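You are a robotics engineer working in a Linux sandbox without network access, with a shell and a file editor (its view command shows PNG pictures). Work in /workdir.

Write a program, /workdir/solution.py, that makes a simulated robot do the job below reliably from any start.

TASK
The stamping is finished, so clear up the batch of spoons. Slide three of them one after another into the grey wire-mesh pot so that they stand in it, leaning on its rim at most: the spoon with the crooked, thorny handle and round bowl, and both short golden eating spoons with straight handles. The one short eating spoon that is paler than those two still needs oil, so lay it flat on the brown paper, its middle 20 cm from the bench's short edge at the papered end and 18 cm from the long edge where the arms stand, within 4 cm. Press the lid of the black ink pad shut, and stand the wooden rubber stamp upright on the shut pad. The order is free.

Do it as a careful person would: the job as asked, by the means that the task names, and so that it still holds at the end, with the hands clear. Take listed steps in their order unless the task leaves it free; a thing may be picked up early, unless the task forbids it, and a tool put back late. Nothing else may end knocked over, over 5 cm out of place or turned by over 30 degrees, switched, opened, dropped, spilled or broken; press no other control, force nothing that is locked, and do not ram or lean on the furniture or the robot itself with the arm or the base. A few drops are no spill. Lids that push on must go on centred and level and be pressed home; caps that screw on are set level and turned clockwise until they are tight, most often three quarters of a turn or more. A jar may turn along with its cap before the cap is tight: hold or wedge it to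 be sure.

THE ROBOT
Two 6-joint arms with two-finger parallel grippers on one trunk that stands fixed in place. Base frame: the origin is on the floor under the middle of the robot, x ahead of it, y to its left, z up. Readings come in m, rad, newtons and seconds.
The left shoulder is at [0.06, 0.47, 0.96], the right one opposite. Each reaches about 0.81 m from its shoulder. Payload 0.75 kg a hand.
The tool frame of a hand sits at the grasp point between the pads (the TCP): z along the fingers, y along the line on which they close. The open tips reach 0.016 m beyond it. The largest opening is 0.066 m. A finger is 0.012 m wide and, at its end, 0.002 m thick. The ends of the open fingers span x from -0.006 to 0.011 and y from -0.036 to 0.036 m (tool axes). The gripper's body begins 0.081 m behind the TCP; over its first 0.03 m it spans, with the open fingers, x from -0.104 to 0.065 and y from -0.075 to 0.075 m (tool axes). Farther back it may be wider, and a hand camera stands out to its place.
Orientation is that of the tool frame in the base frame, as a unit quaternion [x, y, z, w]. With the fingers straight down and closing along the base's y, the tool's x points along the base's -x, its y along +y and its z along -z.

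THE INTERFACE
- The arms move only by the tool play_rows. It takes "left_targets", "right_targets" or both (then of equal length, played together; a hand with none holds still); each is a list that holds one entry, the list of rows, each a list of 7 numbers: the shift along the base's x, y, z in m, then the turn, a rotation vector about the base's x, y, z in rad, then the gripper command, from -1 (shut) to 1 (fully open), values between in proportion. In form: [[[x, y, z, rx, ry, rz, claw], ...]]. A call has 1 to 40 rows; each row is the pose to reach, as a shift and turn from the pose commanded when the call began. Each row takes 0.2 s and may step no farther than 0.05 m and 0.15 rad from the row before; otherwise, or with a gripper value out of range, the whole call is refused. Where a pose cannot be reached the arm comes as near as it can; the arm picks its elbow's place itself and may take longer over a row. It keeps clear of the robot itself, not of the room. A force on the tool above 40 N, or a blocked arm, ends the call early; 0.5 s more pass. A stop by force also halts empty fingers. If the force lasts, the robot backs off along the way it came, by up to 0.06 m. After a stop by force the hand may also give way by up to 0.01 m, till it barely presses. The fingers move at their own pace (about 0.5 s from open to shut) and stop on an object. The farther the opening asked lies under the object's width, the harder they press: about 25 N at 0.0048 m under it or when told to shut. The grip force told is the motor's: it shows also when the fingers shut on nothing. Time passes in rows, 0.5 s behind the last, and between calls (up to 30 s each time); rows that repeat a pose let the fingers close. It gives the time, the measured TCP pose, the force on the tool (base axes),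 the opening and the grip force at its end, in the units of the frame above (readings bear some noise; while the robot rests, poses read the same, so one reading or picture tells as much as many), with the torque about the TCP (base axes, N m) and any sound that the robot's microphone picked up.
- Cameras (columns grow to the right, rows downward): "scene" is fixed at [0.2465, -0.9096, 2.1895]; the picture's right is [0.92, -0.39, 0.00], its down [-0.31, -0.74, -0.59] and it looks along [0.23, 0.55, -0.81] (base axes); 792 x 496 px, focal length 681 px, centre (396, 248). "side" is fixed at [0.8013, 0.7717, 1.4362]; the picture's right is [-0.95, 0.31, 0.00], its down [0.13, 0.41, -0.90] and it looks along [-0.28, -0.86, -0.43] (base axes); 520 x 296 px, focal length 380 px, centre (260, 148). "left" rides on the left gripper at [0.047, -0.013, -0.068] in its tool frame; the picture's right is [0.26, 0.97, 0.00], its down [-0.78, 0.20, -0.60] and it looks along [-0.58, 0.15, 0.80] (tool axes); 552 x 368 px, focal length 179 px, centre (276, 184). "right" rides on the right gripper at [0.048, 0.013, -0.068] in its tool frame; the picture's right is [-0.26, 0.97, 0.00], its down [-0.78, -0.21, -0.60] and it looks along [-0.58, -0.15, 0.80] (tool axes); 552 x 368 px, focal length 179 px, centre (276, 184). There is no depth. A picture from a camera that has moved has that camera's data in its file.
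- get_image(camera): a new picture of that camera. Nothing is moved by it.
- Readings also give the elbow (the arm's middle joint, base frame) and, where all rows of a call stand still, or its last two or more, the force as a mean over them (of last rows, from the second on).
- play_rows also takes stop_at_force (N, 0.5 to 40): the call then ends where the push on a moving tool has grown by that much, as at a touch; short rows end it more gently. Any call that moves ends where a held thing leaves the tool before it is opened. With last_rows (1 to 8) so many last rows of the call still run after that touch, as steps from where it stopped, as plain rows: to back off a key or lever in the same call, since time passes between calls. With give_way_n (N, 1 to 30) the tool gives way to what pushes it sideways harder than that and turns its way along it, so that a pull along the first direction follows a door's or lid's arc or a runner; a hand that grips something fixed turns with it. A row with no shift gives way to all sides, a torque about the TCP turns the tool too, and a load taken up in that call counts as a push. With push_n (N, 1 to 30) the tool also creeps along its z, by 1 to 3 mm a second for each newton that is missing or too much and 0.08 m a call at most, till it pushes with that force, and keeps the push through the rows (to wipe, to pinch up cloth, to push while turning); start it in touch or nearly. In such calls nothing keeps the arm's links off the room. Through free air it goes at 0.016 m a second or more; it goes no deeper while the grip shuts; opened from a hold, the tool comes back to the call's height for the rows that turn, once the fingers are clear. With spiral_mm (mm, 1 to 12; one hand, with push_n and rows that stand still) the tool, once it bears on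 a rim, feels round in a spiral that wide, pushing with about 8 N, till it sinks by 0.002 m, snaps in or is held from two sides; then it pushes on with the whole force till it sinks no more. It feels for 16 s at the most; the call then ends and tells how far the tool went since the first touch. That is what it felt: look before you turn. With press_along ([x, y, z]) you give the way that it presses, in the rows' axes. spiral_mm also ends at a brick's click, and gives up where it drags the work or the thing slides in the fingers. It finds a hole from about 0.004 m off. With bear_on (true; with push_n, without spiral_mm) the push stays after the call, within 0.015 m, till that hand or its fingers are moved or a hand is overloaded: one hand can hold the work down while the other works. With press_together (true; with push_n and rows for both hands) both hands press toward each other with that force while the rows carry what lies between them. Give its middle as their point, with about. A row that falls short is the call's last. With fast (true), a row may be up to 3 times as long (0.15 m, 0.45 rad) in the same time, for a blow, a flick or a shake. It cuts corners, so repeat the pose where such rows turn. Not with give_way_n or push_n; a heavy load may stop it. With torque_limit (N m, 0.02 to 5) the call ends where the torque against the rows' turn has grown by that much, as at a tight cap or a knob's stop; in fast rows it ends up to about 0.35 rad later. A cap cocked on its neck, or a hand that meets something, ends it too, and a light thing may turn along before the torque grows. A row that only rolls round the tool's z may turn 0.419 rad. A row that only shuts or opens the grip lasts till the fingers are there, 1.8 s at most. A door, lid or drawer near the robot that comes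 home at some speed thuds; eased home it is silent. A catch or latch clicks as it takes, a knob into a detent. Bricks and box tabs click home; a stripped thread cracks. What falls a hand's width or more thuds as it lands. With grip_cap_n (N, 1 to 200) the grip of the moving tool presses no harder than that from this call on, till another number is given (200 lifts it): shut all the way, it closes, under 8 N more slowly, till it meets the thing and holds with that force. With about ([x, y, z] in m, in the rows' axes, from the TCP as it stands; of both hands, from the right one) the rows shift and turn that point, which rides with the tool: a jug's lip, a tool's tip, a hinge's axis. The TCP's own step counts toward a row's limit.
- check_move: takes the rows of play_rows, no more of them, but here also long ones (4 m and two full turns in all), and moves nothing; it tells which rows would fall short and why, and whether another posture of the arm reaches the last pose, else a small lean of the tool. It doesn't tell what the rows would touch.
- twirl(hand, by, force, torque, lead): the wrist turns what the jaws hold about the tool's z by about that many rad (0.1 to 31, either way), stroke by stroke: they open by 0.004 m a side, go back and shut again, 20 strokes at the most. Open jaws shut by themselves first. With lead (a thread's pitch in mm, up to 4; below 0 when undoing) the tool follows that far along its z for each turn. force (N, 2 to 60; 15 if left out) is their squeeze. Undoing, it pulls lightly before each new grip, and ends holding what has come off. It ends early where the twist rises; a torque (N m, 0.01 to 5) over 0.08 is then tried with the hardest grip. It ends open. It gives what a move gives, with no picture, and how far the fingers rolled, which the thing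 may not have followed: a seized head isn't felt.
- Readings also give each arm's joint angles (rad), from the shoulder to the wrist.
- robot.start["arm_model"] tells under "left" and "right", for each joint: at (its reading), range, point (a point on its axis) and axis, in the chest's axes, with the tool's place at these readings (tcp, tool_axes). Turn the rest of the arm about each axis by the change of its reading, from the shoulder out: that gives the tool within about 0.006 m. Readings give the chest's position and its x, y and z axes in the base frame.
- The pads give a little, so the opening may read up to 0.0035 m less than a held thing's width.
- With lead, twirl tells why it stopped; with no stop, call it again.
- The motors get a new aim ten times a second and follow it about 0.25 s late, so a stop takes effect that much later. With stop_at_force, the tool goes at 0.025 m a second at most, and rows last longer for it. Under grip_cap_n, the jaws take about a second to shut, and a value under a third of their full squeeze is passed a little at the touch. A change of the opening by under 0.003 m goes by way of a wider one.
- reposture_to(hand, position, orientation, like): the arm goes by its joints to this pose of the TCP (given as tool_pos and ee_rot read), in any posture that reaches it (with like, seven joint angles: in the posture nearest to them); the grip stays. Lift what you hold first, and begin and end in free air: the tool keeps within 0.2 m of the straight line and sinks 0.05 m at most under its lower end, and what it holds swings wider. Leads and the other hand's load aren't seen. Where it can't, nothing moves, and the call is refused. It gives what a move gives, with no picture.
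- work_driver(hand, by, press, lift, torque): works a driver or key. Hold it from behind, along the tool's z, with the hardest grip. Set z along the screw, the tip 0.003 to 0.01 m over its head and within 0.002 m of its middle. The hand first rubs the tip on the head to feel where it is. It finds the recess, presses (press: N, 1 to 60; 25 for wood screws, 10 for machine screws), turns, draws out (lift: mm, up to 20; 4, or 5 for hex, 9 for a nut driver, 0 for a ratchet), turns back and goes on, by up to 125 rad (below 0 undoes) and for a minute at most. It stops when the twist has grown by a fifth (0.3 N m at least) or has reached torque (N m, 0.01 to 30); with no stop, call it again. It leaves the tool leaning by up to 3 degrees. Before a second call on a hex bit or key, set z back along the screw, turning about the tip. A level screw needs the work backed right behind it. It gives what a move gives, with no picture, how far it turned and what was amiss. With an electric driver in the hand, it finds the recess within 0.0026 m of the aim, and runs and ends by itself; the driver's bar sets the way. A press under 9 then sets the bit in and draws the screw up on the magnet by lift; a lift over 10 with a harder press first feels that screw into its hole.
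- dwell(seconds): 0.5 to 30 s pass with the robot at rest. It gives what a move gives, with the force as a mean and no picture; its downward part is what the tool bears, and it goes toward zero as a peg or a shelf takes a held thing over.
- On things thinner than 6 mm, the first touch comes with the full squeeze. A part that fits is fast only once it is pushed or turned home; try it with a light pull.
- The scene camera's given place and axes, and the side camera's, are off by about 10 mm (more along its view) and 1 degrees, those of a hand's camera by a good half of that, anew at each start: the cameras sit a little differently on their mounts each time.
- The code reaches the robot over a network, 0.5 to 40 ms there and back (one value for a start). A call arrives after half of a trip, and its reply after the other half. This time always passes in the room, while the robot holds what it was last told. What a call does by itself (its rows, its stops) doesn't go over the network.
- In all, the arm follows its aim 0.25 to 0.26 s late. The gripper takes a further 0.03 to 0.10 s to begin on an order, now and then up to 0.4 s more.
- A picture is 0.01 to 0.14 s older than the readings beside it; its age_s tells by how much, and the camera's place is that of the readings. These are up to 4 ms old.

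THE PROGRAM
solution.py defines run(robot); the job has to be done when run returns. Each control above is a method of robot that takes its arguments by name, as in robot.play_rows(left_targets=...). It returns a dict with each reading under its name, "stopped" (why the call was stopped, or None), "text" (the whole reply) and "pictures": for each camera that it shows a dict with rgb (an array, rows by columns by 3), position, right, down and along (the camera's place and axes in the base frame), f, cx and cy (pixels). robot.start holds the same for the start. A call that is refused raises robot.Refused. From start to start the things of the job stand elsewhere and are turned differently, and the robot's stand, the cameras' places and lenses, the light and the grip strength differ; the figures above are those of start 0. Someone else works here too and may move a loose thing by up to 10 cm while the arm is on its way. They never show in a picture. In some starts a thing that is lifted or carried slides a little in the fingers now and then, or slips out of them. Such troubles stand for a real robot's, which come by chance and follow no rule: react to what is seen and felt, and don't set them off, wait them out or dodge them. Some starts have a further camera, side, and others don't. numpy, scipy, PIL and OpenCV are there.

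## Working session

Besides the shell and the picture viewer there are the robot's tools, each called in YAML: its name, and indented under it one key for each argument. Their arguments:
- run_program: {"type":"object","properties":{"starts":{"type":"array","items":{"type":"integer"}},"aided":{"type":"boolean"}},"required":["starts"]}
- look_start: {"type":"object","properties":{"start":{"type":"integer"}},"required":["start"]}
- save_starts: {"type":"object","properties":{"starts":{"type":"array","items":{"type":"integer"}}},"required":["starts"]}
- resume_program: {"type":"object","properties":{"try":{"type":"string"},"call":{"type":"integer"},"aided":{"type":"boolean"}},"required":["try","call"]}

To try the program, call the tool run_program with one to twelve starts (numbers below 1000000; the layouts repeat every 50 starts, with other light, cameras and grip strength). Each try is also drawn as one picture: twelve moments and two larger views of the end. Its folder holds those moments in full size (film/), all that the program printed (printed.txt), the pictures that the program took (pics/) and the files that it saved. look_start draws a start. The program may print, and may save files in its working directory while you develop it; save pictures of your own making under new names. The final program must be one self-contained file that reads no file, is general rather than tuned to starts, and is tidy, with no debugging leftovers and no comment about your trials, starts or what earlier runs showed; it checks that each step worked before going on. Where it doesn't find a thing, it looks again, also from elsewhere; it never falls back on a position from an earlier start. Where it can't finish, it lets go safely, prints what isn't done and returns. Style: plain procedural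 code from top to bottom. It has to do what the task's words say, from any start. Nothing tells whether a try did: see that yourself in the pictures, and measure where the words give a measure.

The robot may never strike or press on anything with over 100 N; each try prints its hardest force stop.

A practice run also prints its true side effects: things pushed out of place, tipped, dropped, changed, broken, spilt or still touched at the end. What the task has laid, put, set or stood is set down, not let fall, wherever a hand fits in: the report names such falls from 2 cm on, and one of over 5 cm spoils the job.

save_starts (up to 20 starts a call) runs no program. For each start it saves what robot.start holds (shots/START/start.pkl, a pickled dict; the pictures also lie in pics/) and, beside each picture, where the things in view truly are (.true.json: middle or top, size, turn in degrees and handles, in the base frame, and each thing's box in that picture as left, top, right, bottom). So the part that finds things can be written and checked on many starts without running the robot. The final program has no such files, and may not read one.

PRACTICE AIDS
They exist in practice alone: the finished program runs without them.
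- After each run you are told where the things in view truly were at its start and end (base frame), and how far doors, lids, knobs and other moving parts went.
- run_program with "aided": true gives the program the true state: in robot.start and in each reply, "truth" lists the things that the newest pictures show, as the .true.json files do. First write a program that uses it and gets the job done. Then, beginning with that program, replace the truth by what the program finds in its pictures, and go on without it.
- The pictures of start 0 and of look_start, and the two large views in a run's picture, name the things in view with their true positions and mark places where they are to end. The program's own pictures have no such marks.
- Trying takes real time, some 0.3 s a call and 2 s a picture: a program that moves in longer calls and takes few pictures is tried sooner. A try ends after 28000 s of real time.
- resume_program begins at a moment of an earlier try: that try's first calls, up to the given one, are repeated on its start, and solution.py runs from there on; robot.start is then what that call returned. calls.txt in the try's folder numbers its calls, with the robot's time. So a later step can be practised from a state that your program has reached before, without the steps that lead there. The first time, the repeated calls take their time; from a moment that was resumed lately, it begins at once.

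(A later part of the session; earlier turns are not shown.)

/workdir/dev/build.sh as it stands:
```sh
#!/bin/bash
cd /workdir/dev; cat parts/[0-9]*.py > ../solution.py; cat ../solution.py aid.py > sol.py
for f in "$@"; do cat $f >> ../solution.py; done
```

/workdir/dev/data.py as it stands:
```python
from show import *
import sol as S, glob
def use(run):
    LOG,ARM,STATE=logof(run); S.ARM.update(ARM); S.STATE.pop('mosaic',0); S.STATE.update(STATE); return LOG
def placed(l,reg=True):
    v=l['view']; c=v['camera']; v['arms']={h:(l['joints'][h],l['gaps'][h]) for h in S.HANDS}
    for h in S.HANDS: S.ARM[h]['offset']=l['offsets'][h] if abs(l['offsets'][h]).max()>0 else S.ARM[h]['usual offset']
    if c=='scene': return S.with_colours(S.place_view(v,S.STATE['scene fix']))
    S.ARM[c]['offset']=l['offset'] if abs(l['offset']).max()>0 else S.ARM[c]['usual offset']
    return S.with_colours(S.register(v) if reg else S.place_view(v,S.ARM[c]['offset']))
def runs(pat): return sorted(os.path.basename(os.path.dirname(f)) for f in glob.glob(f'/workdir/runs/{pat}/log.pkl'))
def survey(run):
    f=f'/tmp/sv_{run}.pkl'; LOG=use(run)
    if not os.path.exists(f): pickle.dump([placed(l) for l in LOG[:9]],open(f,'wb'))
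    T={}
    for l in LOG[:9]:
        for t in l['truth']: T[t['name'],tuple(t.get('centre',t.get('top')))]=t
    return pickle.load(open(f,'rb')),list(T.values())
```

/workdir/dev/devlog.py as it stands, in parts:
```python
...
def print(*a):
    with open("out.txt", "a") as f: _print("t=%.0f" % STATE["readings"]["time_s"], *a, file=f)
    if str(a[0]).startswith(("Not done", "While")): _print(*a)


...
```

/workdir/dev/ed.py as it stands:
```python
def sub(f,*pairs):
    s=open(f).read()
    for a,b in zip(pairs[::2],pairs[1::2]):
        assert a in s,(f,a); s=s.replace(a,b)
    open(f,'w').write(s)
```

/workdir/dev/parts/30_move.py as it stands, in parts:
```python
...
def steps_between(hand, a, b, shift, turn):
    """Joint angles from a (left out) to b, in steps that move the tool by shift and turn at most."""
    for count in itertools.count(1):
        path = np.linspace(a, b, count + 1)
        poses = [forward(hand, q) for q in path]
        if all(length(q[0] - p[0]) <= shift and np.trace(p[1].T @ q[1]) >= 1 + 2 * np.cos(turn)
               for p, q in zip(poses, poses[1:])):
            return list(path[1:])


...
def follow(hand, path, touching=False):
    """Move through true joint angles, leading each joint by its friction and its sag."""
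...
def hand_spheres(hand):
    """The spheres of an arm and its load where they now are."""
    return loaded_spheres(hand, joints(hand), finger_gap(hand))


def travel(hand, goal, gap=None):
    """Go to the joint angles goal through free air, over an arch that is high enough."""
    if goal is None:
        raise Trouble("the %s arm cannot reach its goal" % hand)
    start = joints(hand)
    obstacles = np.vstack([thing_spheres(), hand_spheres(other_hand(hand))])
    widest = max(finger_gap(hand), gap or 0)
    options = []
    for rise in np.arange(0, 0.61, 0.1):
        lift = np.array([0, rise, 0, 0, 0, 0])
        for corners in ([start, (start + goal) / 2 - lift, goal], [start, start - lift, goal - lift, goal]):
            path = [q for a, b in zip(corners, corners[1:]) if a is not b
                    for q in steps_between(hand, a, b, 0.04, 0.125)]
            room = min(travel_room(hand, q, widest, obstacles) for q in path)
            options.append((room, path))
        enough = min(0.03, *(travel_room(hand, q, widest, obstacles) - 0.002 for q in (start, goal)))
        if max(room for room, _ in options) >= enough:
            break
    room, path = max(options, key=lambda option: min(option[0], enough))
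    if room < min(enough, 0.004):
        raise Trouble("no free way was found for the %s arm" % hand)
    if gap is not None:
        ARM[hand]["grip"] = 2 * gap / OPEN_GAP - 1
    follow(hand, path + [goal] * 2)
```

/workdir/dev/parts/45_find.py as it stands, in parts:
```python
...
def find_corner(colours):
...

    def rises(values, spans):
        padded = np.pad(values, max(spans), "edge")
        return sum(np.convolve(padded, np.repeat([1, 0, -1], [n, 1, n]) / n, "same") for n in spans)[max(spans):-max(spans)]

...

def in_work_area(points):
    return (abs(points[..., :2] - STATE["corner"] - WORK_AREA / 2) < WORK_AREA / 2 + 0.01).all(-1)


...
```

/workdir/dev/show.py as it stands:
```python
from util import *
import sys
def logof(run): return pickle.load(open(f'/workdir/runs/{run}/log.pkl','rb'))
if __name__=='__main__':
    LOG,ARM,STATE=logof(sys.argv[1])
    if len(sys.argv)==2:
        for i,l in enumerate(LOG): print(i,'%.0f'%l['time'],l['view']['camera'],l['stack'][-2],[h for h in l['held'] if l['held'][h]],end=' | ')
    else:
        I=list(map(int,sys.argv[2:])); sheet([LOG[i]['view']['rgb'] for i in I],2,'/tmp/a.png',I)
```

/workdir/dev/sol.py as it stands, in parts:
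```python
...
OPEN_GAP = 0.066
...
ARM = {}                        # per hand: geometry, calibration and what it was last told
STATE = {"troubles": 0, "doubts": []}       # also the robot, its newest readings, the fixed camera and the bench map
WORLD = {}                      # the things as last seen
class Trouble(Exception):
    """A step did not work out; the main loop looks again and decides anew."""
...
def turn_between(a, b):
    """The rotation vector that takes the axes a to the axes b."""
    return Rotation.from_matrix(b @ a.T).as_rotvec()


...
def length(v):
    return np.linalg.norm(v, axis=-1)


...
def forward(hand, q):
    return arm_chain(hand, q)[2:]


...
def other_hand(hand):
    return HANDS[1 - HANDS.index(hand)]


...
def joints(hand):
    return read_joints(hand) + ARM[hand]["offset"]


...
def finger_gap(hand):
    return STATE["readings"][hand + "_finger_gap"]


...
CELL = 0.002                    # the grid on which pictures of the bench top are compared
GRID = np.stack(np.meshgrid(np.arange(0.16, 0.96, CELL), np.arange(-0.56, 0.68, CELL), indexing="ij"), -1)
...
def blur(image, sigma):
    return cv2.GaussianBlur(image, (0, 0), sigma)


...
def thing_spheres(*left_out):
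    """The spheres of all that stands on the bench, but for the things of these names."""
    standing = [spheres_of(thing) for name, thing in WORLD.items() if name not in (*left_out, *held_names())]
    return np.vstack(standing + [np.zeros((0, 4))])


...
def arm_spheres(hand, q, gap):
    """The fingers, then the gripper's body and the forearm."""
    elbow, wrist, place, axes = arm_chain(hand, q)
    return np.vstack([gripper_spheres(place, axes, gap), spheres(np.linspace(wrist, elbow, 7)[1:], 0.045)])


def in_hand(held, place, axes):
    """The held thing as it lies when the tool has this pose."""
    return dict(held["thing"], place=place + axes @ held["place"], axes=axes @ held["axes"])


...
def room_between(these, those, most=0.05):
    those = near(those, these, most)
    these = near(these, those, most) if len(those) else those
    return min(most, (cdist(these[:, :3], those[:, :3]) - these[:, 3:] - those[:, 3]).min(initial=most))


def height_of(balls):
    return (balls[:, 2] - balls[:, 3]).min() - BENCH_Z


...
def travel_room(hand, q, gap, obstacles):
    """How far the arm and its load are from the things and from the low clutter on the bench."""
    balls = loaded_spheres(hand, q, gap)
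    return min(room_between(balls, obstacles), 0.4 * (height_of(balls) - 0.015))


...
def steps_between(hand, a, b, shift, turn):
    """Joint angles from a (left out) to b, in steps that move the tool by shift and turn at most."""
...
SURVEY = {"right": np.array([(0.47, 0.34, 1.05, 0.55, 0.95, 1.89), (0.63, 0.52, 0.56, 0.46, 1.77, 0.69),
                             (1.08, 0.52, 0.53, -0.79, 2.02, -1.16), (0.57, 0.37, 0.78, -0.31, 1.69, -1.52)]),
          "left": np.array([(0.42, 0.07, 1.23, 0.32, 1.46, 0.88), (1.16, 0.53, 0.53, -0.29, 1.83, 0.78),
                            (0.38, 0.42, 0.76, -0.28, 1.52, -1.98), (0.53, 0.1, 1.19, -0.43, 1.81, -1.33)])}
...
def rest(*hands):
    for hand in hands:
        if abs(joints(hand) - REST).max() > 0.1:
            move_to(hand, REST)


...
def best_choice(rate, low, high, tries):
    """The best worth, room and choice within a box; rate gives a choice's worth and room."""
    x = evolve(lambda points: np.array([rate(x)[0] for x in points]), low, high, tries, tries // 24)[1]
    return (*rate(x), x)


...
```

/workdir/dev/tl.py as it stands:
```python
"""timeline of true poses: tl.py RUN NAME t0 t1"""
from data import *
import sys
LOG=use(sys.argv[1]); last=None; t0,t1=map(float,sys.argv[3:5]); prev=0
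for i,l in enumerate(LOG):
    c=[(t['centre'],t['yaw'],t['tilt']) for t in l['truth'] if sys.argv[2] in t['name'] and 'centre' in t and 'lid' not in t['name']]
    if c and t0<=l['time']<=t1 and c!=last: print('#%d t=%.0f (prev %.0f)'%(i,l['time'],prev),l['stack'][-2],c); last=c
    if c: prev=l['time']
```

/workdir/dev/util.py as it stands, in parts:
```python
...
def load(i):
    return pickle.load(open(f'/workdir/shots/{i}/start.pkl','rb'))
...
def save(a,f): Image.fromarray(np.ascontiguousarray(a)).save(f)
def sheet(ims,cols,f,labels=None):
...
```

```bash
cd /workdir/dev; python3 tl.py 015_start7 thorn 200 700; sed -n 27,45p ../runs/015_start7/out.txt | cut -c1-260; echo; python3 tl.py 015_start28 thorn 300 420; python3 tl.py 014_start12 thorn 230 330; echo; python3 tl.py 015_start28 "ink pad" 0 140; sed -n 1,10p ../runs/015_start28/out.txt | cut -c1-200
```

```text
#21 t=205 (prev 184) approach [([0.631, -0.12, 0.889], 162.0, 0)]
#29 t=294 (prev 272) work [([0.631, 0.056, 0.891], 123.0, 179)]
#39 t=381 (prev 359) work [([0.631, 0.055, 0.891], 123.0, 179)]
#62 t=590 (prev 574) line_up [([0.631, 0.055, 0.891], 122.0, 179)]
t=284 Looking again: the right arm was stopped: stopped in row 9 (right hand): the held thing left the tool; the commanded pose is now the measured one
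t=326   many pad [(np.float64(0.47), [0.46, 0.23]), (np.float64(0.24), [0.46, 0.25])]
t=326     inpot thor 0.15[-150 -84 110 t66/179]
t=326     inpot gold 0.60[2 4 3 t76/76]
t=326     inpot othe 0.65[0 2 0 t53/55]
t=326 FOUND pad 0.47[-4 1 0] pot 0.35[0 4 0] stam 0.62[-1 3 0] gold 0.60[2 4 3 t76/76] othe 0.65[0 2 0 t53/55] thor 0.69[4 -170 -2 t0/179]UNSEEN pale 0.73[5 3 0] lid 0.0
t=326 PLAN pale spoon right  room 15 [-0.    0.07  0.08]
t=359   fit pale 0.79[5 4 0]
t=370 Looking again: the right arm was stopped: stopped in row 12 (right hand): the held thing left the tool; the commanded pose is now the measured one
t=413   many pad [(np.float64(0.47), [0.46, 0.24]), (np.float64(0.27), [0.46, 0.24])]
t=413   many pot [(np.float64(0.37), [0.44, -0.04]), (np.float64(0.24), [0.44, 0.24]), (np.float64(0.2), [0.76, 0.46])]
t=413     inpot gold 0.67[0 2 2 t75/76]
t=413     inpot othe 0.64[2 3 -1 t55/55]
t=413 FOUND pad 0.47[-4 2 0] pot 0.37[1 3 0] stam 0.65[-2 3 0] gold 0.67[0 2 2 t75/76] othe 0.64[2 3 -1 t55/55] thor 0.44[131 472 -2 t0/179] pale 0.75[4 3 0] lid 0.0
t=413 PLAN thorn spoon right  room -1000 [-0.48 -0.13  0.19]
t=413 PLAN thorn spoon left aside room -30 [ 0.19 -0.85 -0.23  0.7  -0.01]
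t=413 PLAN pale spoon right  room 22 [-0.16  0.17  0.1 ]
t=446   fit pale 0.79[5 3 0]
t=452 Looking again: the pale spoon is not in the right hand

#34 t=303 (prev 292) slide_into_pot [([0.581, -0.07, 0.889], 162.0, 0)]
#38 t=357 (prev 330) work [([0.354, 0.09, 0.889], -109.0, 0)]
#26 t=240 (prev 228) slide_into_pot [([0.581, -0.12, 0.889], 162.0, 0)]
#29 t=286 (prev 262) work [([0.606, -0.112, 0.889], 169.0, 0)]

#0 t=11 (prev 0) work [([0.53, 0.37, 0.887], 93.0, 0)]
#10 t=89 (prev 76) shut_lid [([0.553, 0.301, 0.887], 79.0, 0)]
t=44   many pot [(np.float64(0.42), [0.42, 0.07]), (np.float64(0.23), [0.53, 0.38])]
t=44 FOUND pad 0.37[1 -4 0] pot 0.42[-1 -4 0] stam 0.64[-1 -4 0] gold 0.79[-1 -6 0] othe 0.63[-1 -3 0 t0/1] thor 0.60[-1 -4 0] pale 0.73[-1 -6 0] lid 1.715
t=44 PLAN pad left  room 15 [0.01 0.42 0.27 0.49]
t=76   fit pad 0.31[-8 -8 0]
t=89   fit pad 0.08[-9 37 0]
t=89 Looking again: the pad is not seen where it should be
t=128   many pad [(np.float64(0.48), [0.55, 0.3]), (np.float64(0.23), [0.56, 0.3])]
t=128   many pot [(np.float64(0.38), [0.42, 0.07]), (np.float64(0.22), [0.55, 0.28]), (np.float64(0.21), [0.55, 0.31]), (np.float64(0.2), [0.76, 0.16])]
t=128 FOUND pad 0.48[1 -3 0] pot 0.38[-1 -4 0] stam 0.68[-0 -4 0] gold 0.79[-2 -6 0] othe 0.63[-1 -3 0 t0/1] thor 0.61[-1 -4 0] pale 0.72[-1 -7 0] lid 0.0
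t=128 PLAN other golden spoon left  room 3 [-0.22  0.72  0.03]
```

```bash
cd /workdir; awk '$2>=44 && $2<=92' runs/015_start28/calls.txt | tr '\n' ';'; cd dev; python3 show.py 015_start28 9 10; cat > ../solution.py <<'E'
import numpy as np
from PIL import Image
def run(robot):
    print(np.round(robot.start["left_tool_pos"],3), robot.start["left_finger_gap"], robot.start["left_force"])
    for c in ("left", "scene"): Image.fromarray(robot.get_image(camera=c)["pictures"][c]["rgb"]).save(c + ".png")
E
```

```text
26 44.0 s play_rows;27 44.0 s get_image;28 76.5 s play_rows;29 76.5 s get_image;30 78.0 s play_rows;31 79.5 s play_rows;32 84.6 s play_rows;33 85.9 s play_rows;34 87.4 s play_rows;35 88.8 s play_rows;36 88.8 s get_image;
```

View /tmp/a.png

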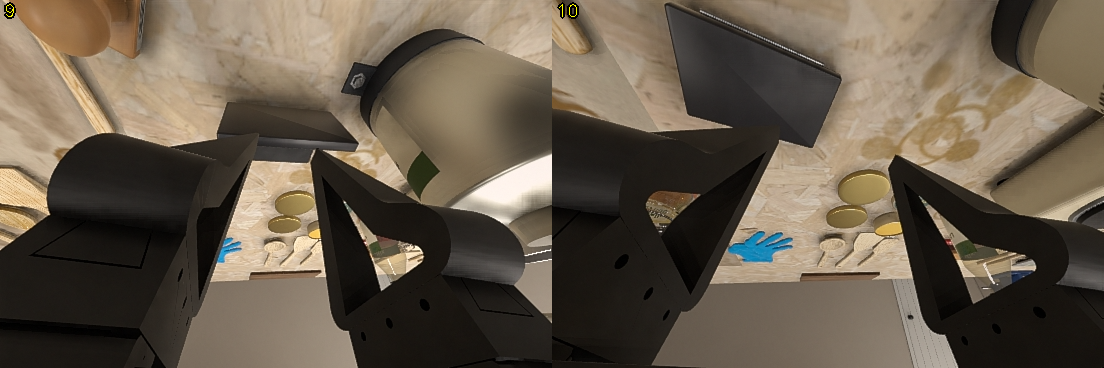

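resume_program:
  try: "015_start28"
  call: 31
  aided: true

```text
start 28: the program ran to its end; ended at 80 s after 2 calls; force stops 0; side effects: none; picture: runs/020_start28/film.png
truly, at the start (base frame, m): round thorn spoon middle [0.581, -0.07, 0.889], turned 162.0 degrees; brush pot top [0.422, 0.074, 0.884], turned -178.0 degrees; finished eating spoon middle [0.463, 0.181, 0.886], turned -179.0 degrees; finished eating spoon middle [0.49, -0.159, 0.886], turned 0.0 degrees; sanded eating spoon middle [0.49, -0.219, 0.886], turned 0.0 degrees; papered oiling area top [0.73, -0.02, 0.88], turned 90.0 degrees; ink pad lid middle [0.481, 0.368, 0.924], turned to 100.5 degrees (shut 0.0, open 180.0); rubber stamp middle [0.428, 0.243, 0.919], turned 156.0 degrees; ink pad middle [0.53, 0.37, 0.887], turned 93.0 degrees; brush pot middle [0.422, 0.074, 0.929], turned -178.0 degrees; oil pump middle [0.474, 0.5, 1.074], slid to -0.0 (shut 0.0, open 0.013)
truly, at the end (base frame, m): round thorn spoon middle [0.581, -0.07, 0.889], turned 162.0 degrees; brush pot top [0.422, 0.074, 0.884], turned -178.0 degrees; finished eating spoon middle [0.463, 0.181, 0.886], turned -179.0 degrees; finished eating spoon middle [0.49, -0.159, 0.886], turned 0.0 degrees; sanded eating spoon middle [0.49, -0.219, 0.886], turned 0.0 degrees; papered oiling area top [0.73, -0.02, 0.88], turned 90.0 degrees; ink pad lid middle [0.495, 0.326, 0.923], turned to 102.5 degrees (shut 0.0, open 180.0); rubber stamp middle [0.428, 0.243, 0.919], turned 156.0 degrees; ink pad middle [0.545, 0.32, 0.887], turned 83.0 degrees; oil pump middle [0.474, 0.5, 1.074], slid to -0.0 (shut 0.0, open 0.013); oil jar lid middle [0.675, 0.435, 0.885], turned 90.0 degrees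; brush pot middle [0.422, 0.074, 0.929], turned -178.0 degrees; wax tin lid middle [0.69, 0.53, 0.884], turned 90.0 degrees; oil jar middle [0.687, 0.175, 0.912], turned 52.0 degrees; rag jar lid middle [0.765, 0.435, 0.885], turned 90.0 degrees; warming plate cord middle [0.4, 0.712, 0.894]
truly, parts that move: ink pad lid turns from 0 (shut) to 180 (open) degrees: 100.5 at the start, 100.5 to 102.5 on the way, 102.5 at the end; oil pump slides from 0 (shut) to 13 (open) mm: -0 at the start, -0 to -0 on the way, -0 at the end
[0.449 0.364 0.956] 0.0002 [3.1, -1.3, 7.6]
```

resume_program:
  try: "015_start28"
  call: 32
  aided: true

```text
start 28: the program ran to its end; ended at 85 s after 2 calls; force stops 0; side effects: ink pad lid is still touched; picture: runs/021_start28/film.png
truly, at the start (base frame, m): round thorn spoon middle [0.581, -0.07, 0.889], turned 162.0 degrees; brush pot top [0.422, 0.074, 0.884], turned -178.0 degrees; finished eating spoon middle [0.463, 0.181, 0.886], turned -179.0 degrees; finished eating spoon middle [0.49, -0.159, 0.886], turned 0.0 degrees; sanded eating spoon middle [0.49, -0.219, 0.886], turned 0.0 degrees; papered oiling area top [0.73, -0.02, 0.88], turned 90.0 degrees; ink pad lid middle [0.481, 0.368, 0.924], turned to 100.5 degrees (shut 0.0, open 180.0); rubber stamp middle [0.428, 0.243, 0.919], turned 156.0 degrees; ink pad middle [0.53, 0.37, 0.887], turned 93.0 degrees; brush pot middle [0.422, 0.074, 0.929], turned -178.0 degrees; oil pump middle [0.474, 0.5, 1.074], slid to -0.0 (shut 0.0, open 0.013)
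truly, at the end (base frame, m): round thorn spoon middle [0.581, -0.07, 0.889], turned 162.0 degrees; brush pot top [0.422, 0.074, 0.884], turned -178.0 degrees; finished eating spoon middle [0.463, 0.181, 0.886], turned -179.0 degrees; finished eating spoon middle [0.49, -0.159, 0.886], turned 0.0 degrees; sanded eating spoon middle [0.49, -0.219, 0.886], turned 0.0 degrees; papered oiling area top [0.73, -0.02, 0.88], turned 90.0 degrees; ink pad lid middle [0.552, 0.302, 0.895], turned to -0.0 degrees (shut 0.0, open 180.0); rubber stamp middle [0.428, 0.243, 0.919], turned 156.0 degrees; ink pad middle [0.552, 0.302, 0.887], turned 79.0 degrees; oil jar lid middle [0.675, 0.435, 0.885], turned 90.0 degrees; oil pump middle [0.474, 0.5, 1.074], slid to -0.0 (shut 0.0, open 0.013); oil jar middle [0.687, 0.175, 0.912], turned 52.0 degrees; wax tin lid middle [0.69, 0.53, 0.884], turned 90.0 degrees; rag jar lid middle [0.765, 0.435, 0.885], turned 90.0 degrees; beeswax tin middle [0.775, 0.53, 0.891], turned 89.0 degrees; brush pot middle [0.422, 0.074, 0.929], turned -178.0 degrees
truly, parts that move: ink pad lid turns from 0 (shut) to 180 (open) degrees: 100.5 at the start, -0 to 101.3 on the way, -0 at the end; oil pump slides from 0 (shut) to 13 (open) mm: -0 at the start, -0 to -0 on the way, -0 at the end
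[0.541 0.352 0.915] 0.0002 [0.5, -2.1, 14.4]
```

```bash
cd /workdir/dev; ./build.sh devlog.py; cat > /tmp/e.py <<'E'
from data import *
import cv2
from sol import blur, GRID, CELL
def find_corner(colours):
    wood = blur(np.clip(colours[..., 0], -0.5, -0.1) + 2 * np.clip(colours[..., 1], -0.15, -0.03), 1)
    return wood
ims=[]
for f in sorted(glob.glob('/tmp/mo_*.pkl')):
    m,c=pickle.load(open(f,'rb'))
    w=find_corner(m); i,j=np.round((c-GRID[0,0])/CELL).astype(int)
    print(f[8:-4],np.round(c,2),'in %.2f %.2f | front %.2f %.2f | side %.2f %.2f'%(*np.percentile(w[i+4:i+20,j+3:j+250],(10,50)),*np.percentile(w[i-20:i-4,j:j+250],(50,90)),*np.percentile(w[i+4:i+20,max(j-25,0):j-3],(50,90))))
    if len(ims)<8 and f[8:-4] in ('015_start46','015_start48','015_start18','015_start40','013_start5','014_start1','015_start28','013_start10'):
        ims.append(np.uint8(np.clip((w[30:150,:420]+0.8)/0.64*255,0,255)))
cv2.imwrite('/tmp/a.png',np.vstack([np.hstack(ims[k:k+2]) for k in range(0,8,2)]))
E
python3 - < /tmp/e.py
```

```text
013_start1 [ 0.29 -0.36] in -0.40 -0.16 | front -0.65 -0.56 | side -0.66 -0.62
013_start10 [ 0.29 -0.36] in -0.19 -0.16 | front -0.70 -0.66 | side -0.71 -0.69
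013_start11 [ 0.34 -0.36] in -0.20 -0.16 | front -0.64 -0.56 | side -0.70 -0.69
013_start4 [ 0.29 -0.36] in -0.17 -0.16 | front -0.69 -0.66 | side -0.70 -0.69
013_start5 [ 0.29 -0.36] in -0.20 -0.16 | front -0.67 -0.63 | side -0.59 -0.58
013_start7 [ 0.34 -0.31] in -0.31 -0.16 | front -0.56 -0.51 | side -0.52 -0.50
014_start1 [ 0.29 -0.36] in -0.43 -0.16 | front -0.65 -0.56 | side -0.67 -0.64
014_start12 [ 0.29 -0.31] in -0.40 -0.17 | front -0.69 -0.64 | side -0.68 -0.65
014_start4 [ 0.29 -0.36] in -0.18 -0.16 | front -0.69 -0.65 | side -0.69 -0.68
014_start8 [ 0.34 -0.36] in -0.23 -0.16 | front -0.66 -0.56 | side -0.70 -0.69
015_start18 [ 0.29 -0.41] in -0.47 -0.17 | front -0.67 -0.62 | side -0.69 -0.67
015_start28 [ 0.29 -0.26] in -0.20 -0.16 | front -0.67 -0.65 | side -0.56 -0.54
015_start40 [ 0.29 -0.31] in -0.40 -0.16 | front -0.70 -0.67 | side -0.70 -0.69
015_start46 [ 0.34 -0.31] in -0.18 -0.16 | front -0.56 -0.50 | side -0.54 -0.46
015_start48 [ 0.34 -0.26] in -0.22 -0.16 | front -0.58 -0.56 | side -0.56 -0.53
015_start7 [ 0.34 -0.31] in -0.31 -0.16 | front -0.56 -0.53 | side -0.55 -0.51
```

View /tmp/a.png

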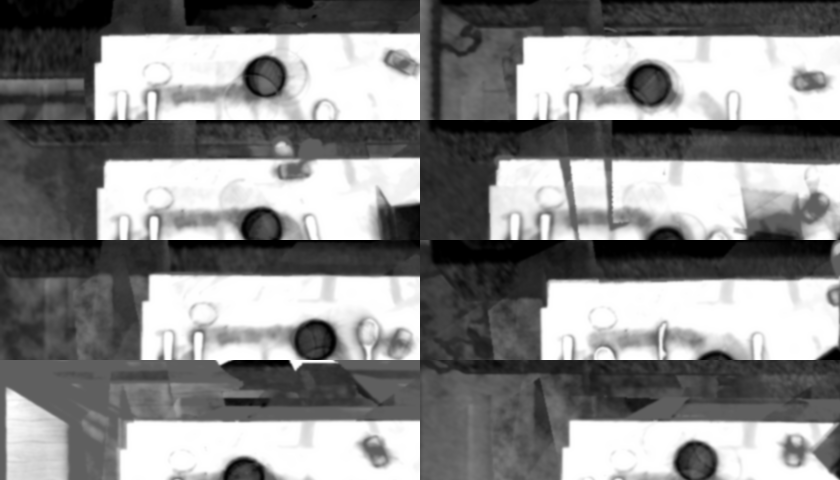

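```bash
cd /workdir/dev; cat > /tmp/e.py <<'E'
import re
s=open('parts/45_find.py').read()
a=s.index('    def rises(values'); b=s.index('def in_work_area')
s=s[:a]+'''    def edge(band):
        """The first column from which on a band of the mosaic stays wooden."""
        return np.flatnonzero(np.r_[True, np.percentile(band, 70, 0) < -0.4]).max()

    middle = np.searchsorted(GRID[0, :, 1], 0)
    row = edge(wood[:200, middle - 100:middle + 100].T)
    column = edge(wood[row + 4:row + 120, :middle])
    column = edge(wood[row + 4:row + 20, :column + 15])
    return GRID[edge(wood[:row + 10, column + 25:column + 175].T), column] - CELL / 2


'''+s[b:]
open('parts/45_find.py','w').write(s)
E
python3 - < /tmp/e.py; ./build.sh devlog.py; cat > /tmp/e.py <<'E'
from data import *
for f in sorted(glob.glob('/tmp/mo_*.pkl')):
    m,c=pickle.load(open(f,'rb')); print(f[8:-4],np.round(1000*(S.find_corner(m)-c)),end=' ')
E
python3 - < /tmp/e.py; echo; grep -n -E "Looking|PLAN|held" ../runs/015_start46/out.txt | head -24 | cut -c1-170; python3 show.py 015_start40 | cut -c1300-
```

```text
013_start1 [7. 7.] 013_start10 [-1.  1.] 013_start11 [ 1. -3.] 013_start4 [-3.  1.] 013_start5 [1. 5.] 013_start7 [-1. -1.] 014_start1 [7. 7.] 014_start12 [-1.  5.] 014_start4 [-3.  1.] 014_start8 [-1.  3.] 015_start18 [9. 3.] 015_start28 [-1. -3.] 015_start40 [9. 5.] 015_start46 [ 1. -1.] 015_start48 [ 1. -3.] 015_start7 [1. 1.] 
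2:t=44 PLAN pad left  room 14 [-0.01  0.71  0.26  2.43]
5:t=90 PLAN golden spoon right  room 15 [-0.76 -0.03  0.06]
7:t=127   held gold 0.59[2 3 2 t79/79] [0.58 0.59] moved 3 mm 7 deg gap 22
12:t=151 PLAN other golden spoon left  room 12 [-0.8   0.18  0.04]
14:t=194   held othe 0.63[2 2 1 t84/84] [0.64 0.63] moved 2 mm 5 deg gap 21
20:t=218 PLAN thorn spoon right  room -24 [ 0.63  0.54 -0.3 ]
21:t=218 PLAN thorn spoon right aside room 21 [ 0.25  0.5  -0.19  0.13 -0.  ]
24:t=263 PLAN thorn spoon right  room 9 [-0.28  0.34 -0.19]
26:t=309   held thor 0.65[2 3 -2 t78/79] [0.64 0.65] moved 5 mm 12 deg gap 8
33:t=335 PLAN pale spoon right  room 12 [-0.83  0.38 -0.1 ]
35:t=369 Looking again: no free way was found for the right arm
40:t=418 Looking again: no free way was found for the right arm
47:t=531 PLAN pale spoon right  room 15 [-0.58  0.38 -0.1 ]
49:t=544 Looking again: no free way was found for the right arm
56:t=593 Looking again: no free way was found for the right arm
62:t=704 PLAN pale spoon right  room 15 [-0.67  0.38 -0.1 ]
64:t=716 Looking again: no free way was found for the right arm
71:t=764 Looking again: no free way was found for the right arm
79:t=876 PLAN stamp left  room 49 [ 0.99  0.07 -3.14]
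81:t=905   held stam 0.61[1 6 -4 t2/3] [0.61 0.61] moved 3 mm 6 deg gap 28
83:t=912 Looking again: no way was found to set the stamp down
88:t=959 Looking again: no way was found to set the stamp down
96:t=1070 PLAN stamp left  room 49 [-1.08  0.07  3.11]
98:t=1099   held stam 0.55[1 3 -3 t2/1] [0.54 0.55] moved 3 mm 3 deg gap 28
 ['right'] | 51 494 scene line_up ['right'] | 52 509 left line_up ['right'] | 53 509 right line_up ['right'] | 54 509 scene line_up ['right'] | 55 520 left slide_into_pot [] | 56 531 right slide_into_pot [] | 57 531 scene slide_into_pot [] | 58 554 right approach [] | 59 568 right lay_down ['right'] | 60 574 right lay_down [] | 61 585 left approach [] | 62 602 right line_up ['left'] | 63 602 left line_up ['left'] | 64 602 scene line_up ['left'] | 65 611 right stand_on_pad [] | 66 611 left stand_on_pad [] | 67 625 right work [] | 68 630 right work [] | 69 634 right work [] | 70 637 right work [] | 71 644 left work [] | 72 647 left work [] | 73 652 left work [] | 74 655 left work [] | 75 657 scene work [] | 76 694 right work [] | 77 698 right work [] | 78 703 right work [] | 79 705 right work [] | 80 713 left work [] | 81 716 left work [] | 82 720 left work [] | 83 722 left work [] | 84 726 scene work [] | 
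```

```bash
cd /workdir/dev; grep -n -E "force" ../runs/015_start46/out.txt | cut -c1-120; cat > /tmp/e.py <<'E'
from data import *
import copy
ims=[]
for run in ('015_start40','015_start46','015_start7'):
    LOG=use(run); k=[i for i,l in enumerate(LOG) if l['stack'][-2]=='stand_on_pad'][-1]; l=LOG[k]
    S.WORLD.clear(); S.WORLD.update(l['world'])
    for h in S.HANDS: S.ARM[h]['offset']=l['offsets'][h]; S.ARM[h]['held']=None
    q={h:l['joints'][h]+l['offsets'][h] for h in S.HANDS}
    print(run,k,{h:(np.round(q[h],2).tolist(),np.round(S.forward(h,q[h])[0],2).tolist()) for h in q})
    L=S.arm_spheres('left',q['left'],.066)
    path=S.steps_between('right',q['right'],S.REST,.04,.125)
    print([ (round(1000*S.room_between(S.arm_spheres('right',p,.066),L,.3)), round(1000*S.room_between(S.arm_spheres('right',p,.066),S.thing_spheres(),.3)), round(1000*S.height_of(S.arm_spheres('right',p,.066)))) for p in [q['right']]+path[:6]])
    j=[i for i in range(k) if LOG[i]['view']['camera']=='scene'][-1]
    ims+= [LOG[j]['view']['rgb'][60:428,120:672], LOG[k-1]['view']['rgb']]
sheet(ims,2,'/tmp/a.png',list(range(6)))
E
python3 - < /tmp/e.py
```

```text
119:t=1323 Looking again: the right arm was stopped: stopped in row 3 (right hand): the force on the tool passed its lim
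015_start40 66 {'right': ([1.07, 0.86, 0.65, -0.16, 0.78, 0.12], [0.42, 0.15, 1.0]), 'left': ([0.38, 0.46, 1.0, 0.07, 1.69, 0.81], [0.5, 0.28, 1.03])}
[(93, 45, 104), (114, 41, 122), (136, 33, 140), (160, 21, 157), (188, 32, 173), (219, 50, 187), (251, 83, 201)]
015_start46 154 {'right': ([0.92, 0.96, 0.56, 0.0, 0.54, -1.51], [0.52, 0.13, 1.0]), 'left': ([0.34, 0.76, 0.47, 0.07, 1.83, 2.69], [0.57, 0.28, 1.03])}
[(86, 67, 83), (107, 57, 100), (130, 48, 116), (157, 30, 133), (185, 22, 148), (206, 26, 164), (230, 42, 178)]
015_start7 66 {'right': ([0.96, 0.65, 0.92, 0.11, 0.71, -1.01], [0.44, 0.1, 1.03]), 'left': ([0.54, 0.4, 1.1, -0.03, 1.66, 2.65], [0.46, 0.23, 1.03])}
[(77, 29, 118), (100, 34, 135), (125, 37, 151), (151, 24, 166), (173, 32, 180), (198, 59, 193), (225, 94, 205)]
```

View /tmp/a.png

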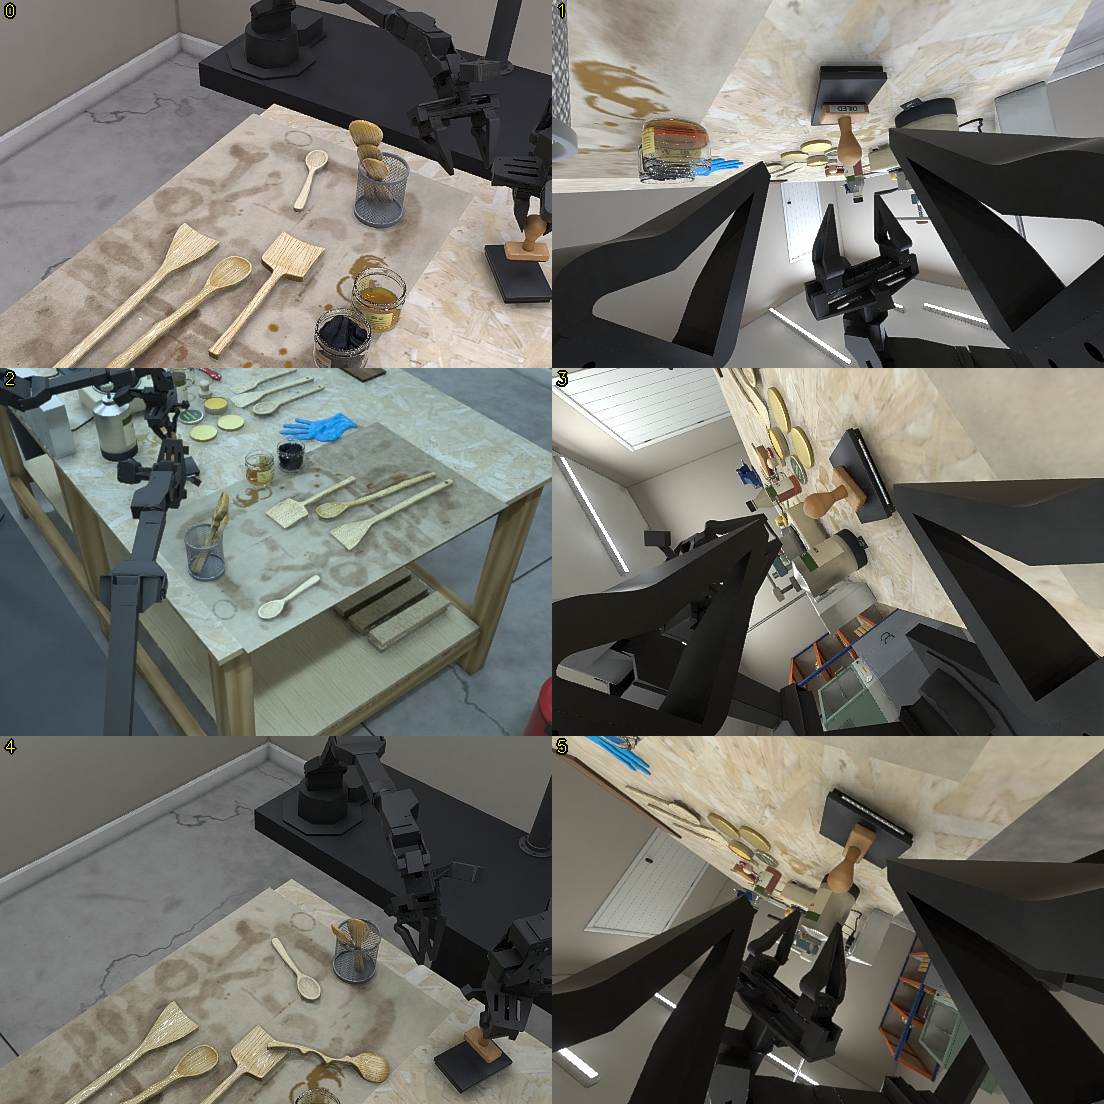

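```bash
cd /workdir/dev; awk '$2>=608 && $2<=616' ../runs/015_start40/calls.txt | tr '\n' ';'; cat > /tmp/e.py <<'E'
from data import *
LOG=use('015_start40'); l=LOG[66]
S.WORLD.clear(); S.WORLD.update(l['world'])
for h in S.HANDS: S.ARM[h]['offset']=l['offsets'][h]; S.ARM[h]['held']=None
S.STATE['readings']={**{h+'_joint angles':np.insert(l['joints'][h],2,0) for h in S.HANDS},**{h+'_finger_gap':.066 for h in S.HANDS}}
S.ARM['right']['slack']=np.array([1,1,-1,-1,-1,1.]); S.ARM['right']['told']=l['joints']['right']+S.ARM['right']['sag']+S.ARM['right']['slack']*S.FRICTION
class R:
    def play_rows(s,**k):
        s.rows=k['right_targets'][0]; raise StopIteration
S.STATE['robot']=R()
try: S.rest('right')
except StopIteration: pass
rows=np.round(S.STATE['robot'].rows,4).tolist()
open('../solution.py','w').write('''import numpy as np
def run(robot):
    print(robot.start["right_force"])
    r = robot.play_rows(right_targets=[%r])
    print(r["stopped"], r["right_force"], r["right_tool_pos"], r["right_joint angles"], r["text"][:600])
'''%rows[:8]); print(rows[:4])
E
python3 - < /tmp/e.py
```

```text
272 608.0 s play_rows;273 609.5 s play_rows;274 611.0 s play_rows;275 611.0 s get_image;276 611.2 s get_image;277 613.0 s play_rows;[[-0.0014, -0.0023, 0.0305, 0.0368, -0.0222, -0.0, 1.0], [-0.0035, -0.0058, 0.0609, 0.0737, -0.0444, -0.0, 1.0], [-0.0067, -0.0112, 0.096, 0.1165, -0.0702, 0.0, 1.0], [0.0011, -0.0473, 0.1018, 0.0483, -0.0196, -0.0359, 1.0]]
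```

resume_program:
  try: "015_start40"
  call: 276
  aided: true

```text
start 40: the program ran to its end; ended at 554 s after 1 calls; force stops 0; side effects: none; picture: runs/022_start40/film.png
truly, at the start (base frame, m): round thorn spoon middle [0.484, -0.079, 0.889], turned 1.0 degrees; brush pot top [0.481, 0.026, 0.884], turned 172.0 degrees; finished eating spoon middle [0.49, 0.11, 0.886], turned 0.0 degrees; finished eating spoon middle [0.508, -0.176, 0.886], turned -161.0 degrees; sanded eating spoon middle [0.49, -0.27, 0.886], turned 0.0 degrees; papered oiling area top [0.73, -0.07, 0.88], turned 90.0 degrees; ink pad lid middle [0.467, 0.312, 0.924], turned to 100.5 degrees (shut 0.0, open 180.0); rubber stamp middle [0.33, 0.285, 0.919], turned -79.0 degrees; ink pad middle [0.496, 0.272, 0.887], turned 36.0 degrees; brush pot middle [0.481, 0.026, 0.929], turned 172.0 degrees; oil pump middle [0.475, 0.45, 1.074], slid to -0.0 (shut 0.0, open 0.013); oil jar middle [0.687, 0.125, 0.912], turned 52.0 degrees
truly, at the end (base frame, m): round thorn spoon middle [0.484, -0.079, 0.889], turned 1.0 degrees; brush pot top [0.481, 0.026, 0.884], turned 172.0 degrees; finished eating spoon middle [0.496, 0.028, 0.958], turned 1.0 degrees; finished eating spoon middle [0.502, -0.175, 0.886], turned -164.0 degrees; sanded eating spoon middle [0.49, -0.27, 0.886], turned 0.0 degrees; papered oiling area top [0.73, -0.07, 0.88], turned 90.0 degrees; ink pad lid middle [0.499, 0.27, 0.895], turned to -0.0 degrees (shut 0.0, open 180.0); rubber stamp middle [0.498, 0.273, 0.936], turned -58.0 degrees; ink pad middle [0.499, 0.27, 0.887], turned 36.0 degrees; oil pump middle [0.475, 0.45, 1.074], slid to -0.0 (shut 0.0, open 0.013);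 oil jar lid middle [0.675, 0.385, 0.885], turned 90.0 degrees; oil jar middle [0.687, 0.125, 0.912], turned 52.0 degrees; brush pot middle [0.481, 0.026, 0.929], turned 172.0 degrees; wax tin lid middle [0.69, 0.48, 0.884], turned 90.0 degrees; rag jar lid middle [0.765, 0.385, 0.885], turned 90.0 degrees; wadded black rag middle [0.782, 0.12, 0.911]
truly, parts that move: ink pad lid turns from 0 (shut) to 180 (open) degrees: 100.5 at the start, -0 to 100.5 on the way, -0 at the end; oil pump slides from 0 (shut) to 13 (open) mm: -0 at the start, -0 to -0 on the way, -0 at the end
[0.4, -2.4, 0.8]
None [-1.4, 6.0, -1.9] [0.3242, -0.0471, 1.568] [1.197, 0.433, 0.0, 0.218, -1.279, 0.503, 1.819] time_s: 553.9
left_tool_pos: [0.5015, 0.2717, 1.0374]
left_ee_rot: [-0.213, 0.977, -0.031, -0.014]
left_force: [-20.8, 8.6, -9.5]
left_torque: [-0.07, -0.41, -0.04]
left_finger_gap: 0.066
left_grasp_force: 0.1
left_joint angles: [0.394, 0.445, 0.0, 1.021, 0.068, 1.663, 0.827]
left_elbow: [0.2285, 0.4006, 1.2057]
right_tool_pos: [0.3242, -0.0471, 1.568]
right_ee_rot: [0.092, 0.43, 0.635, 0.636]
right_force: [-1.4, 6.0, -1.9]
right_torque: [0.03, 0.27, -0.29]
right_finger_gap: 0.066
right_grasp_force: 0.1
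right_joint angles: [1.197, 0.433, 0.0, 0.218, -1.279, 0.503, 1.819]
right_elbow: [0.1261,
```

```bash
cd /workdir/dev; cat > /tmp/e.py <<'E'
from data import *
import itertools
LOG=use('015_start40')
def J(h,q):
    p,a=S.forward(h,q); return np.array([np.r_[S.forward(h,q+1e-5*e)[0]-p,S.turn_between(a,S.forward(h,q+1e-5*e)[1])]/1e-5 for e in np.eye(6)]).T
q=np.array([0.394,0.445,1.021,0.068,1.663,0.827]); print('tau',np.round(J('left',q).T@np.array([-20.8,8.6,-9.5,-.07,-.41,-.04]),2))
q=np.array([1.197,0.433,0.218,-1.279,0.503,1.819]); print('tau',np.round(J('right',q).T@np.array([-1.4,6,-1.9,.03,.27,-.29]),2))
tau=np.array([.3,2.2,1.7,.1,.15,.05])
def worst(h,q):
    Ji=np.linalg.inv(J(h,q).T); return max(S.length((Ji@(tau*np.array(s)))[:3]) for s in itertools.product((-1,1),repeat=6))
for run in runs('01[45]*'):
    LOG=use(run); print(run,[(l['stack'][-2][:5],round(worst(c,l['joints'][c])),round(l['joints'][c][2],2)) for l in LOG[9:] for c in [l['view']['camera']] if c!='scene' and l['stack'][-2]!='work' and worst(c,l['joints'][c])>36][:8])
print([round(worst(h,q)) for h in S.HANDS for q in S.SURVEY[h]])
E
python3 - < /tmp/e.py | sed 's/np.float64//g'
```

```text
tau [ 0.37  2.45  6.23 -0.18  4.12 -0.07]
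tau [ 1.89  4.09  2.49  0.5  -0.09 -0.04]
014_start1 [('appro', 48, (0.59)), ('line_', 47, (0.6)), ('slide', 48, (0.6)), ('slide', 351, (0.25)), ('appro', 37, (0.72)), ('slide', 67, (0.48)), ('appro', 37, (0.72)), ('line_', 57, (0.53))]
014_start12 [('appro', 55, (0.54)), ('line_', 41, (0.66)), ('slide', 44, (0.63)), ('appro', 45, (0.62)), ('slide', 60, (0.51)), ('appro', 67, (0.48)), ('appro', 93, (0.4)), ('slide', 43, (0.64))]
014_start4 [('appro', 42, (0.66)), ('line_', 37, (0.72)), ('line_', 56, (0.53)), ('line_', 59, (0.52)), ('slide', 80, (0.44)), ('slide', 65, (0.49)), ('appro', 40, (0.67)), ('line_', 41, (0.66))]
014_start8 [('appro', 51, (0.57)), ('line_', 39, (0.69)), ('line_', 39, (0.69)), ('slide', 39, (0.68)), ('slide', 78, (0.44)), ('appro', 58, (0.52)), ('slide', 146, (0.33)), ('slide', 83, (0.43))]
015_start18 [('appro', 47, (0.61)), ('line_', 47, (0.6)), ('line_', 50, (0.58)), ('slide', 47, (0.6)), ('slide', 104, (0.38)), ('line_', 113, (0.36)), ('slide', 103, (0.38)), ('slide', 72, (0.46))]
015_start28 [('line_', 37, (0.72)), ('slide', 37, (0.71)), ('slide', 80, (0.43)), ('appro', 59, (0.52)), ('line_', 36, (0.73)), ('line_', 50, (0.57)), ('slide', 37, (0.72)), ('slide', 53, (0.56))]
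015_start40 [('line_', 40, (0.68)), ('slide', 40, (0.68)), ('slide', 75, (0.45)), ('slide', 95, (0.4)), ('appro', 53, (0.56)), ('line_', 56, (0.54)), ('slide', 61, (0.51)), ('line_', 42, (0.65))]
015_start46 [('appro', 68, (0.48)), ('appro', 63, (0.5)), ('line_', 48, (0.59)), ('slide', 49, (0.58)), ('slide', 419, (0.24)), ('line_', 37, (0.71)), ('slide', 38, (0.71)), ('slide', 295, (0.26))]
015_start48 [('appro', 58, (0.52))]
015_start7 [('appro', 47, (0.6)), ('appro', 49, (0.59)), ('line_', 37, (0.72)), ('line_', 37, (0.71)), ('slide', 37, (0.72)), ('slide', 120, (0.35)), ('appro', 57, (0.53)), ('line_', 165, (0.31))]
[23, 53, 57, 33, 20, 57, 34, 20]
```

```bash
cd /workdir/dev; cat > /tmp/e.py <<'E'
from ed import sub
# ---- travel
s=open('parts/30_move.py').read()
s=s[:s.index('def travel(')]+'''def way_through(hand, corners):
    return [q for a, b in zip(corners, corners[1:]) for q in steps_between(hand, a, b, 0.04, 0.125)]


def straying(hand, path):
    """How far a load swings out from the line between the ends of its way, or rises over them."""
    held = ARM[hand]["held"]
    if not held:
        return 0.0
    places = np.array([in_hand(held, *forward(hand, q))["place"] for q in path])
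    line = np.linspace(places[0, :2], places[-1, :2], 20)
    return cdist(places[:, :2], line).min(1).max() + places[:, 2].max() - places[[0, -1], 2].max()


def travel(hand, goal, gap=None):
    """Go to the joint angles goal through free air: over an arch or, if that is cramped or strays, by a detour."""
    if goal is None:
        raise Trouble("the %s arm cannot reach its goal" % hand)
    start = joints(hand)
    obstacles = np.vstack([thing_spheres(), hand_spheres(other_hand(hand))])
    widest = max(finger_gap(hand), gap or 0)
    enough = min(0.03, *(travel_room(hand, q, widest, obstacles) - 0.002 for q in (start, goal)))

    def rate(x):
        corners = [start, x[:6], x[6:], goal]
        path = way_through(hand, corners)
        room = min(travel_room(hand, q, widest, obstacles) for q in path)
        worth = min(room - enough, 0) - 0.1 * max(straying(hand, [start] + path) - 0.04, 0)
        return worth - 0.0005 * length(np.diff(corners, axis=0)).sum(), room

    lifts = np.outer(np.arange(0, 0.61, 0.1), (0, 1, 0, 0, 0, 0))
    arches = [np.r_[start + share * (goal - start) - lift, goal + share * (start - goal) - lift]
              for lift in lifts for share in (0.35, 0.05)]
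    worth, room, corners = max(((*rate(x), x) for x in arches), key=lambda option: option[0])
    if worth < -0.005:
        low, high = np.minimum(start, goal) - (0.3, 0.7, 0.4, 0.2, 0.5, 0.2), np.maximum(start, goal) + 0.3
        low = np.maximum(low, np.minimum(np.minimum(start, goal), (-3, -0.9, 0.5, -2.6, 0.35, -2.9)))
        high = np.minimum(high, np.maximum(np.maximum(start, goal), (3, 1.0, 2.2, 2.6, 2.0, 2.9)))
        detour = best_choice(rate, np.tile(low, 2), np.tile(high, 2), 480)
        worth, room, corners = max((worth, room, corners), detour, key=lambda option: option[0])
    if room < min(enough, 0.004):
        raise Trouble("no free way was found for the %s arm" % hand)
    if gap is not None:
        ARM[hand]["grip"] = 2 * gap / OPEN_GAP - 1
    path = way_through(hand, [start, corners[:6], corners[6:], goal])
    follow(hand, [start + share * (path[0] - start) for share in (0.1, 0.45)] + path + [goal] * 2)


'''
open('parts/30_move.py','w').write(s)
sub('parts/30_move.py','''    for count in itertools.count(1):
''','''    for count in itertools.count(max(int(length(forward(hand, b)[0] - forward(hand, a)[0]) / shift), 1)):
''')
E
python3 - < /tmp/e.py; ./build.sh devlog.py; cat > /tmp/e.py <<'E'
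from data import *
import time
LOG=use('015_start46'); print(np.round(S.ARM['right']['range'],2).tolist(), S.ARM['right']['bend'])
l=LOG[30]; S.WORLD.update(l['world'])
t=time.time()
for i in range(200): S.forward('right',S.REST)
print((time.time()-t)/200); o=S.thing_spheres(); t=time.time()
for i in range(200): S.travel_room('right',l['joints']['right'],.06,o)
print((time.time()-t)/200); t=time.time()
for i in range(20): n=len(S.steps_between('right',S.REST,l['joints']['right'],.04,.125))
print((time.time()-t)/20,n)
E
python3 - < /tmp/e.py; cat t_order.py
```

```text
[[-3.05, 3.05], [-1.82, 1.22], [0.03, 3.11], [-3.05, 3.05], [-1.83, 2.2], [-3.05, 3.05]] 0.19583704637697194
8.497953414916992e-05
0.0004007458686828613
0.007714498043060303 14
from util import *
import sol as S, time, sys
for s in map(int,sys.argv[1:]):
    st=load(s); S.STATE['readings']=st; S.set_up_arms(st); S.STATE['troubles']=0
    W=S.WORLD; W.clear(); W.update(S.world_from_truth(truth(s)))
    S.STATE['corner']=c=np.array([t for t in truth(s) if t['name'].startswith('paper')][0]['top'][:2])+(-.26,-.04)-(.18,.2)
    S.note('clutter',{"kind": "clutter", "place": S.on_bench(c), "axes": np.eye(3)})
    out=[]; begun=[]
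    def tag(p): return '%s%s%s%.0f'%(p['name'][:2],p['hand'][0].upper(),'~' if p.get('aside') else '',p['room']*1000)
    def shut(p): out.append(tag(p)); W['pad']['lid']=0
    def pick(p):
        t=W[p['name']]; h=p['hand']; out.append(tag(p))
        if p['name']=='stamp': t['place']=S.carried(W['pad'],(0,0,.017)); return
        held=S.ARM[h]['held']=S.hold_of(t,*S.spoon_grasp(t,*p['choice']))
        try:
            if p.get('aside'):
                r,x=S.choose(h,S.rate_aside,S.ASIDE_CHOICES,1500); t.update(place=S.on_bench(t['place'][:2]+x[:2]),axes=S.rot_z(x[2])@t['axes']); out.append('%s>%s%.0f'%(p['choice'].round(2).tolist(),x[:3].round(2).tolist(),r*1000))
            elif p['name']=='pale spoon':
                r,x=S.choose(h,S.rate_oiling,S.OILING_CHOICES,480); t.update(place=S.on_bench(c+S.OILING_SPOT+x[:2]),axes=S.rot_z(x[2])@t['axes'])
            else:
                r,x=S.choose(h,S.rate_potting,S.POT_CHOICES,900); o=-.025; lean=np.arctan2(np.sqrt(.034**2-x[4]**2)-o,.093)
                t['place'],t['axes']=S.spoon_in_pot(t['kind'],x[0],lean,x[2],o,x[4])
                if r<.006: out.append('(%.0f)'%(r*1000))
        finally: S.ARM[h]['held']=None
    S.shut_lid,S.pick_up=shut,pick
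    while S.undone() and S.STATE['troubles']<3:
        try: S.begin_next(begun)
        except S.Trouble as e: out.append('!'+str(e)[:12]); S.STATE['troubles']+=1
    print(s,' '.join(out),S.undone() or '',flush=True)
```

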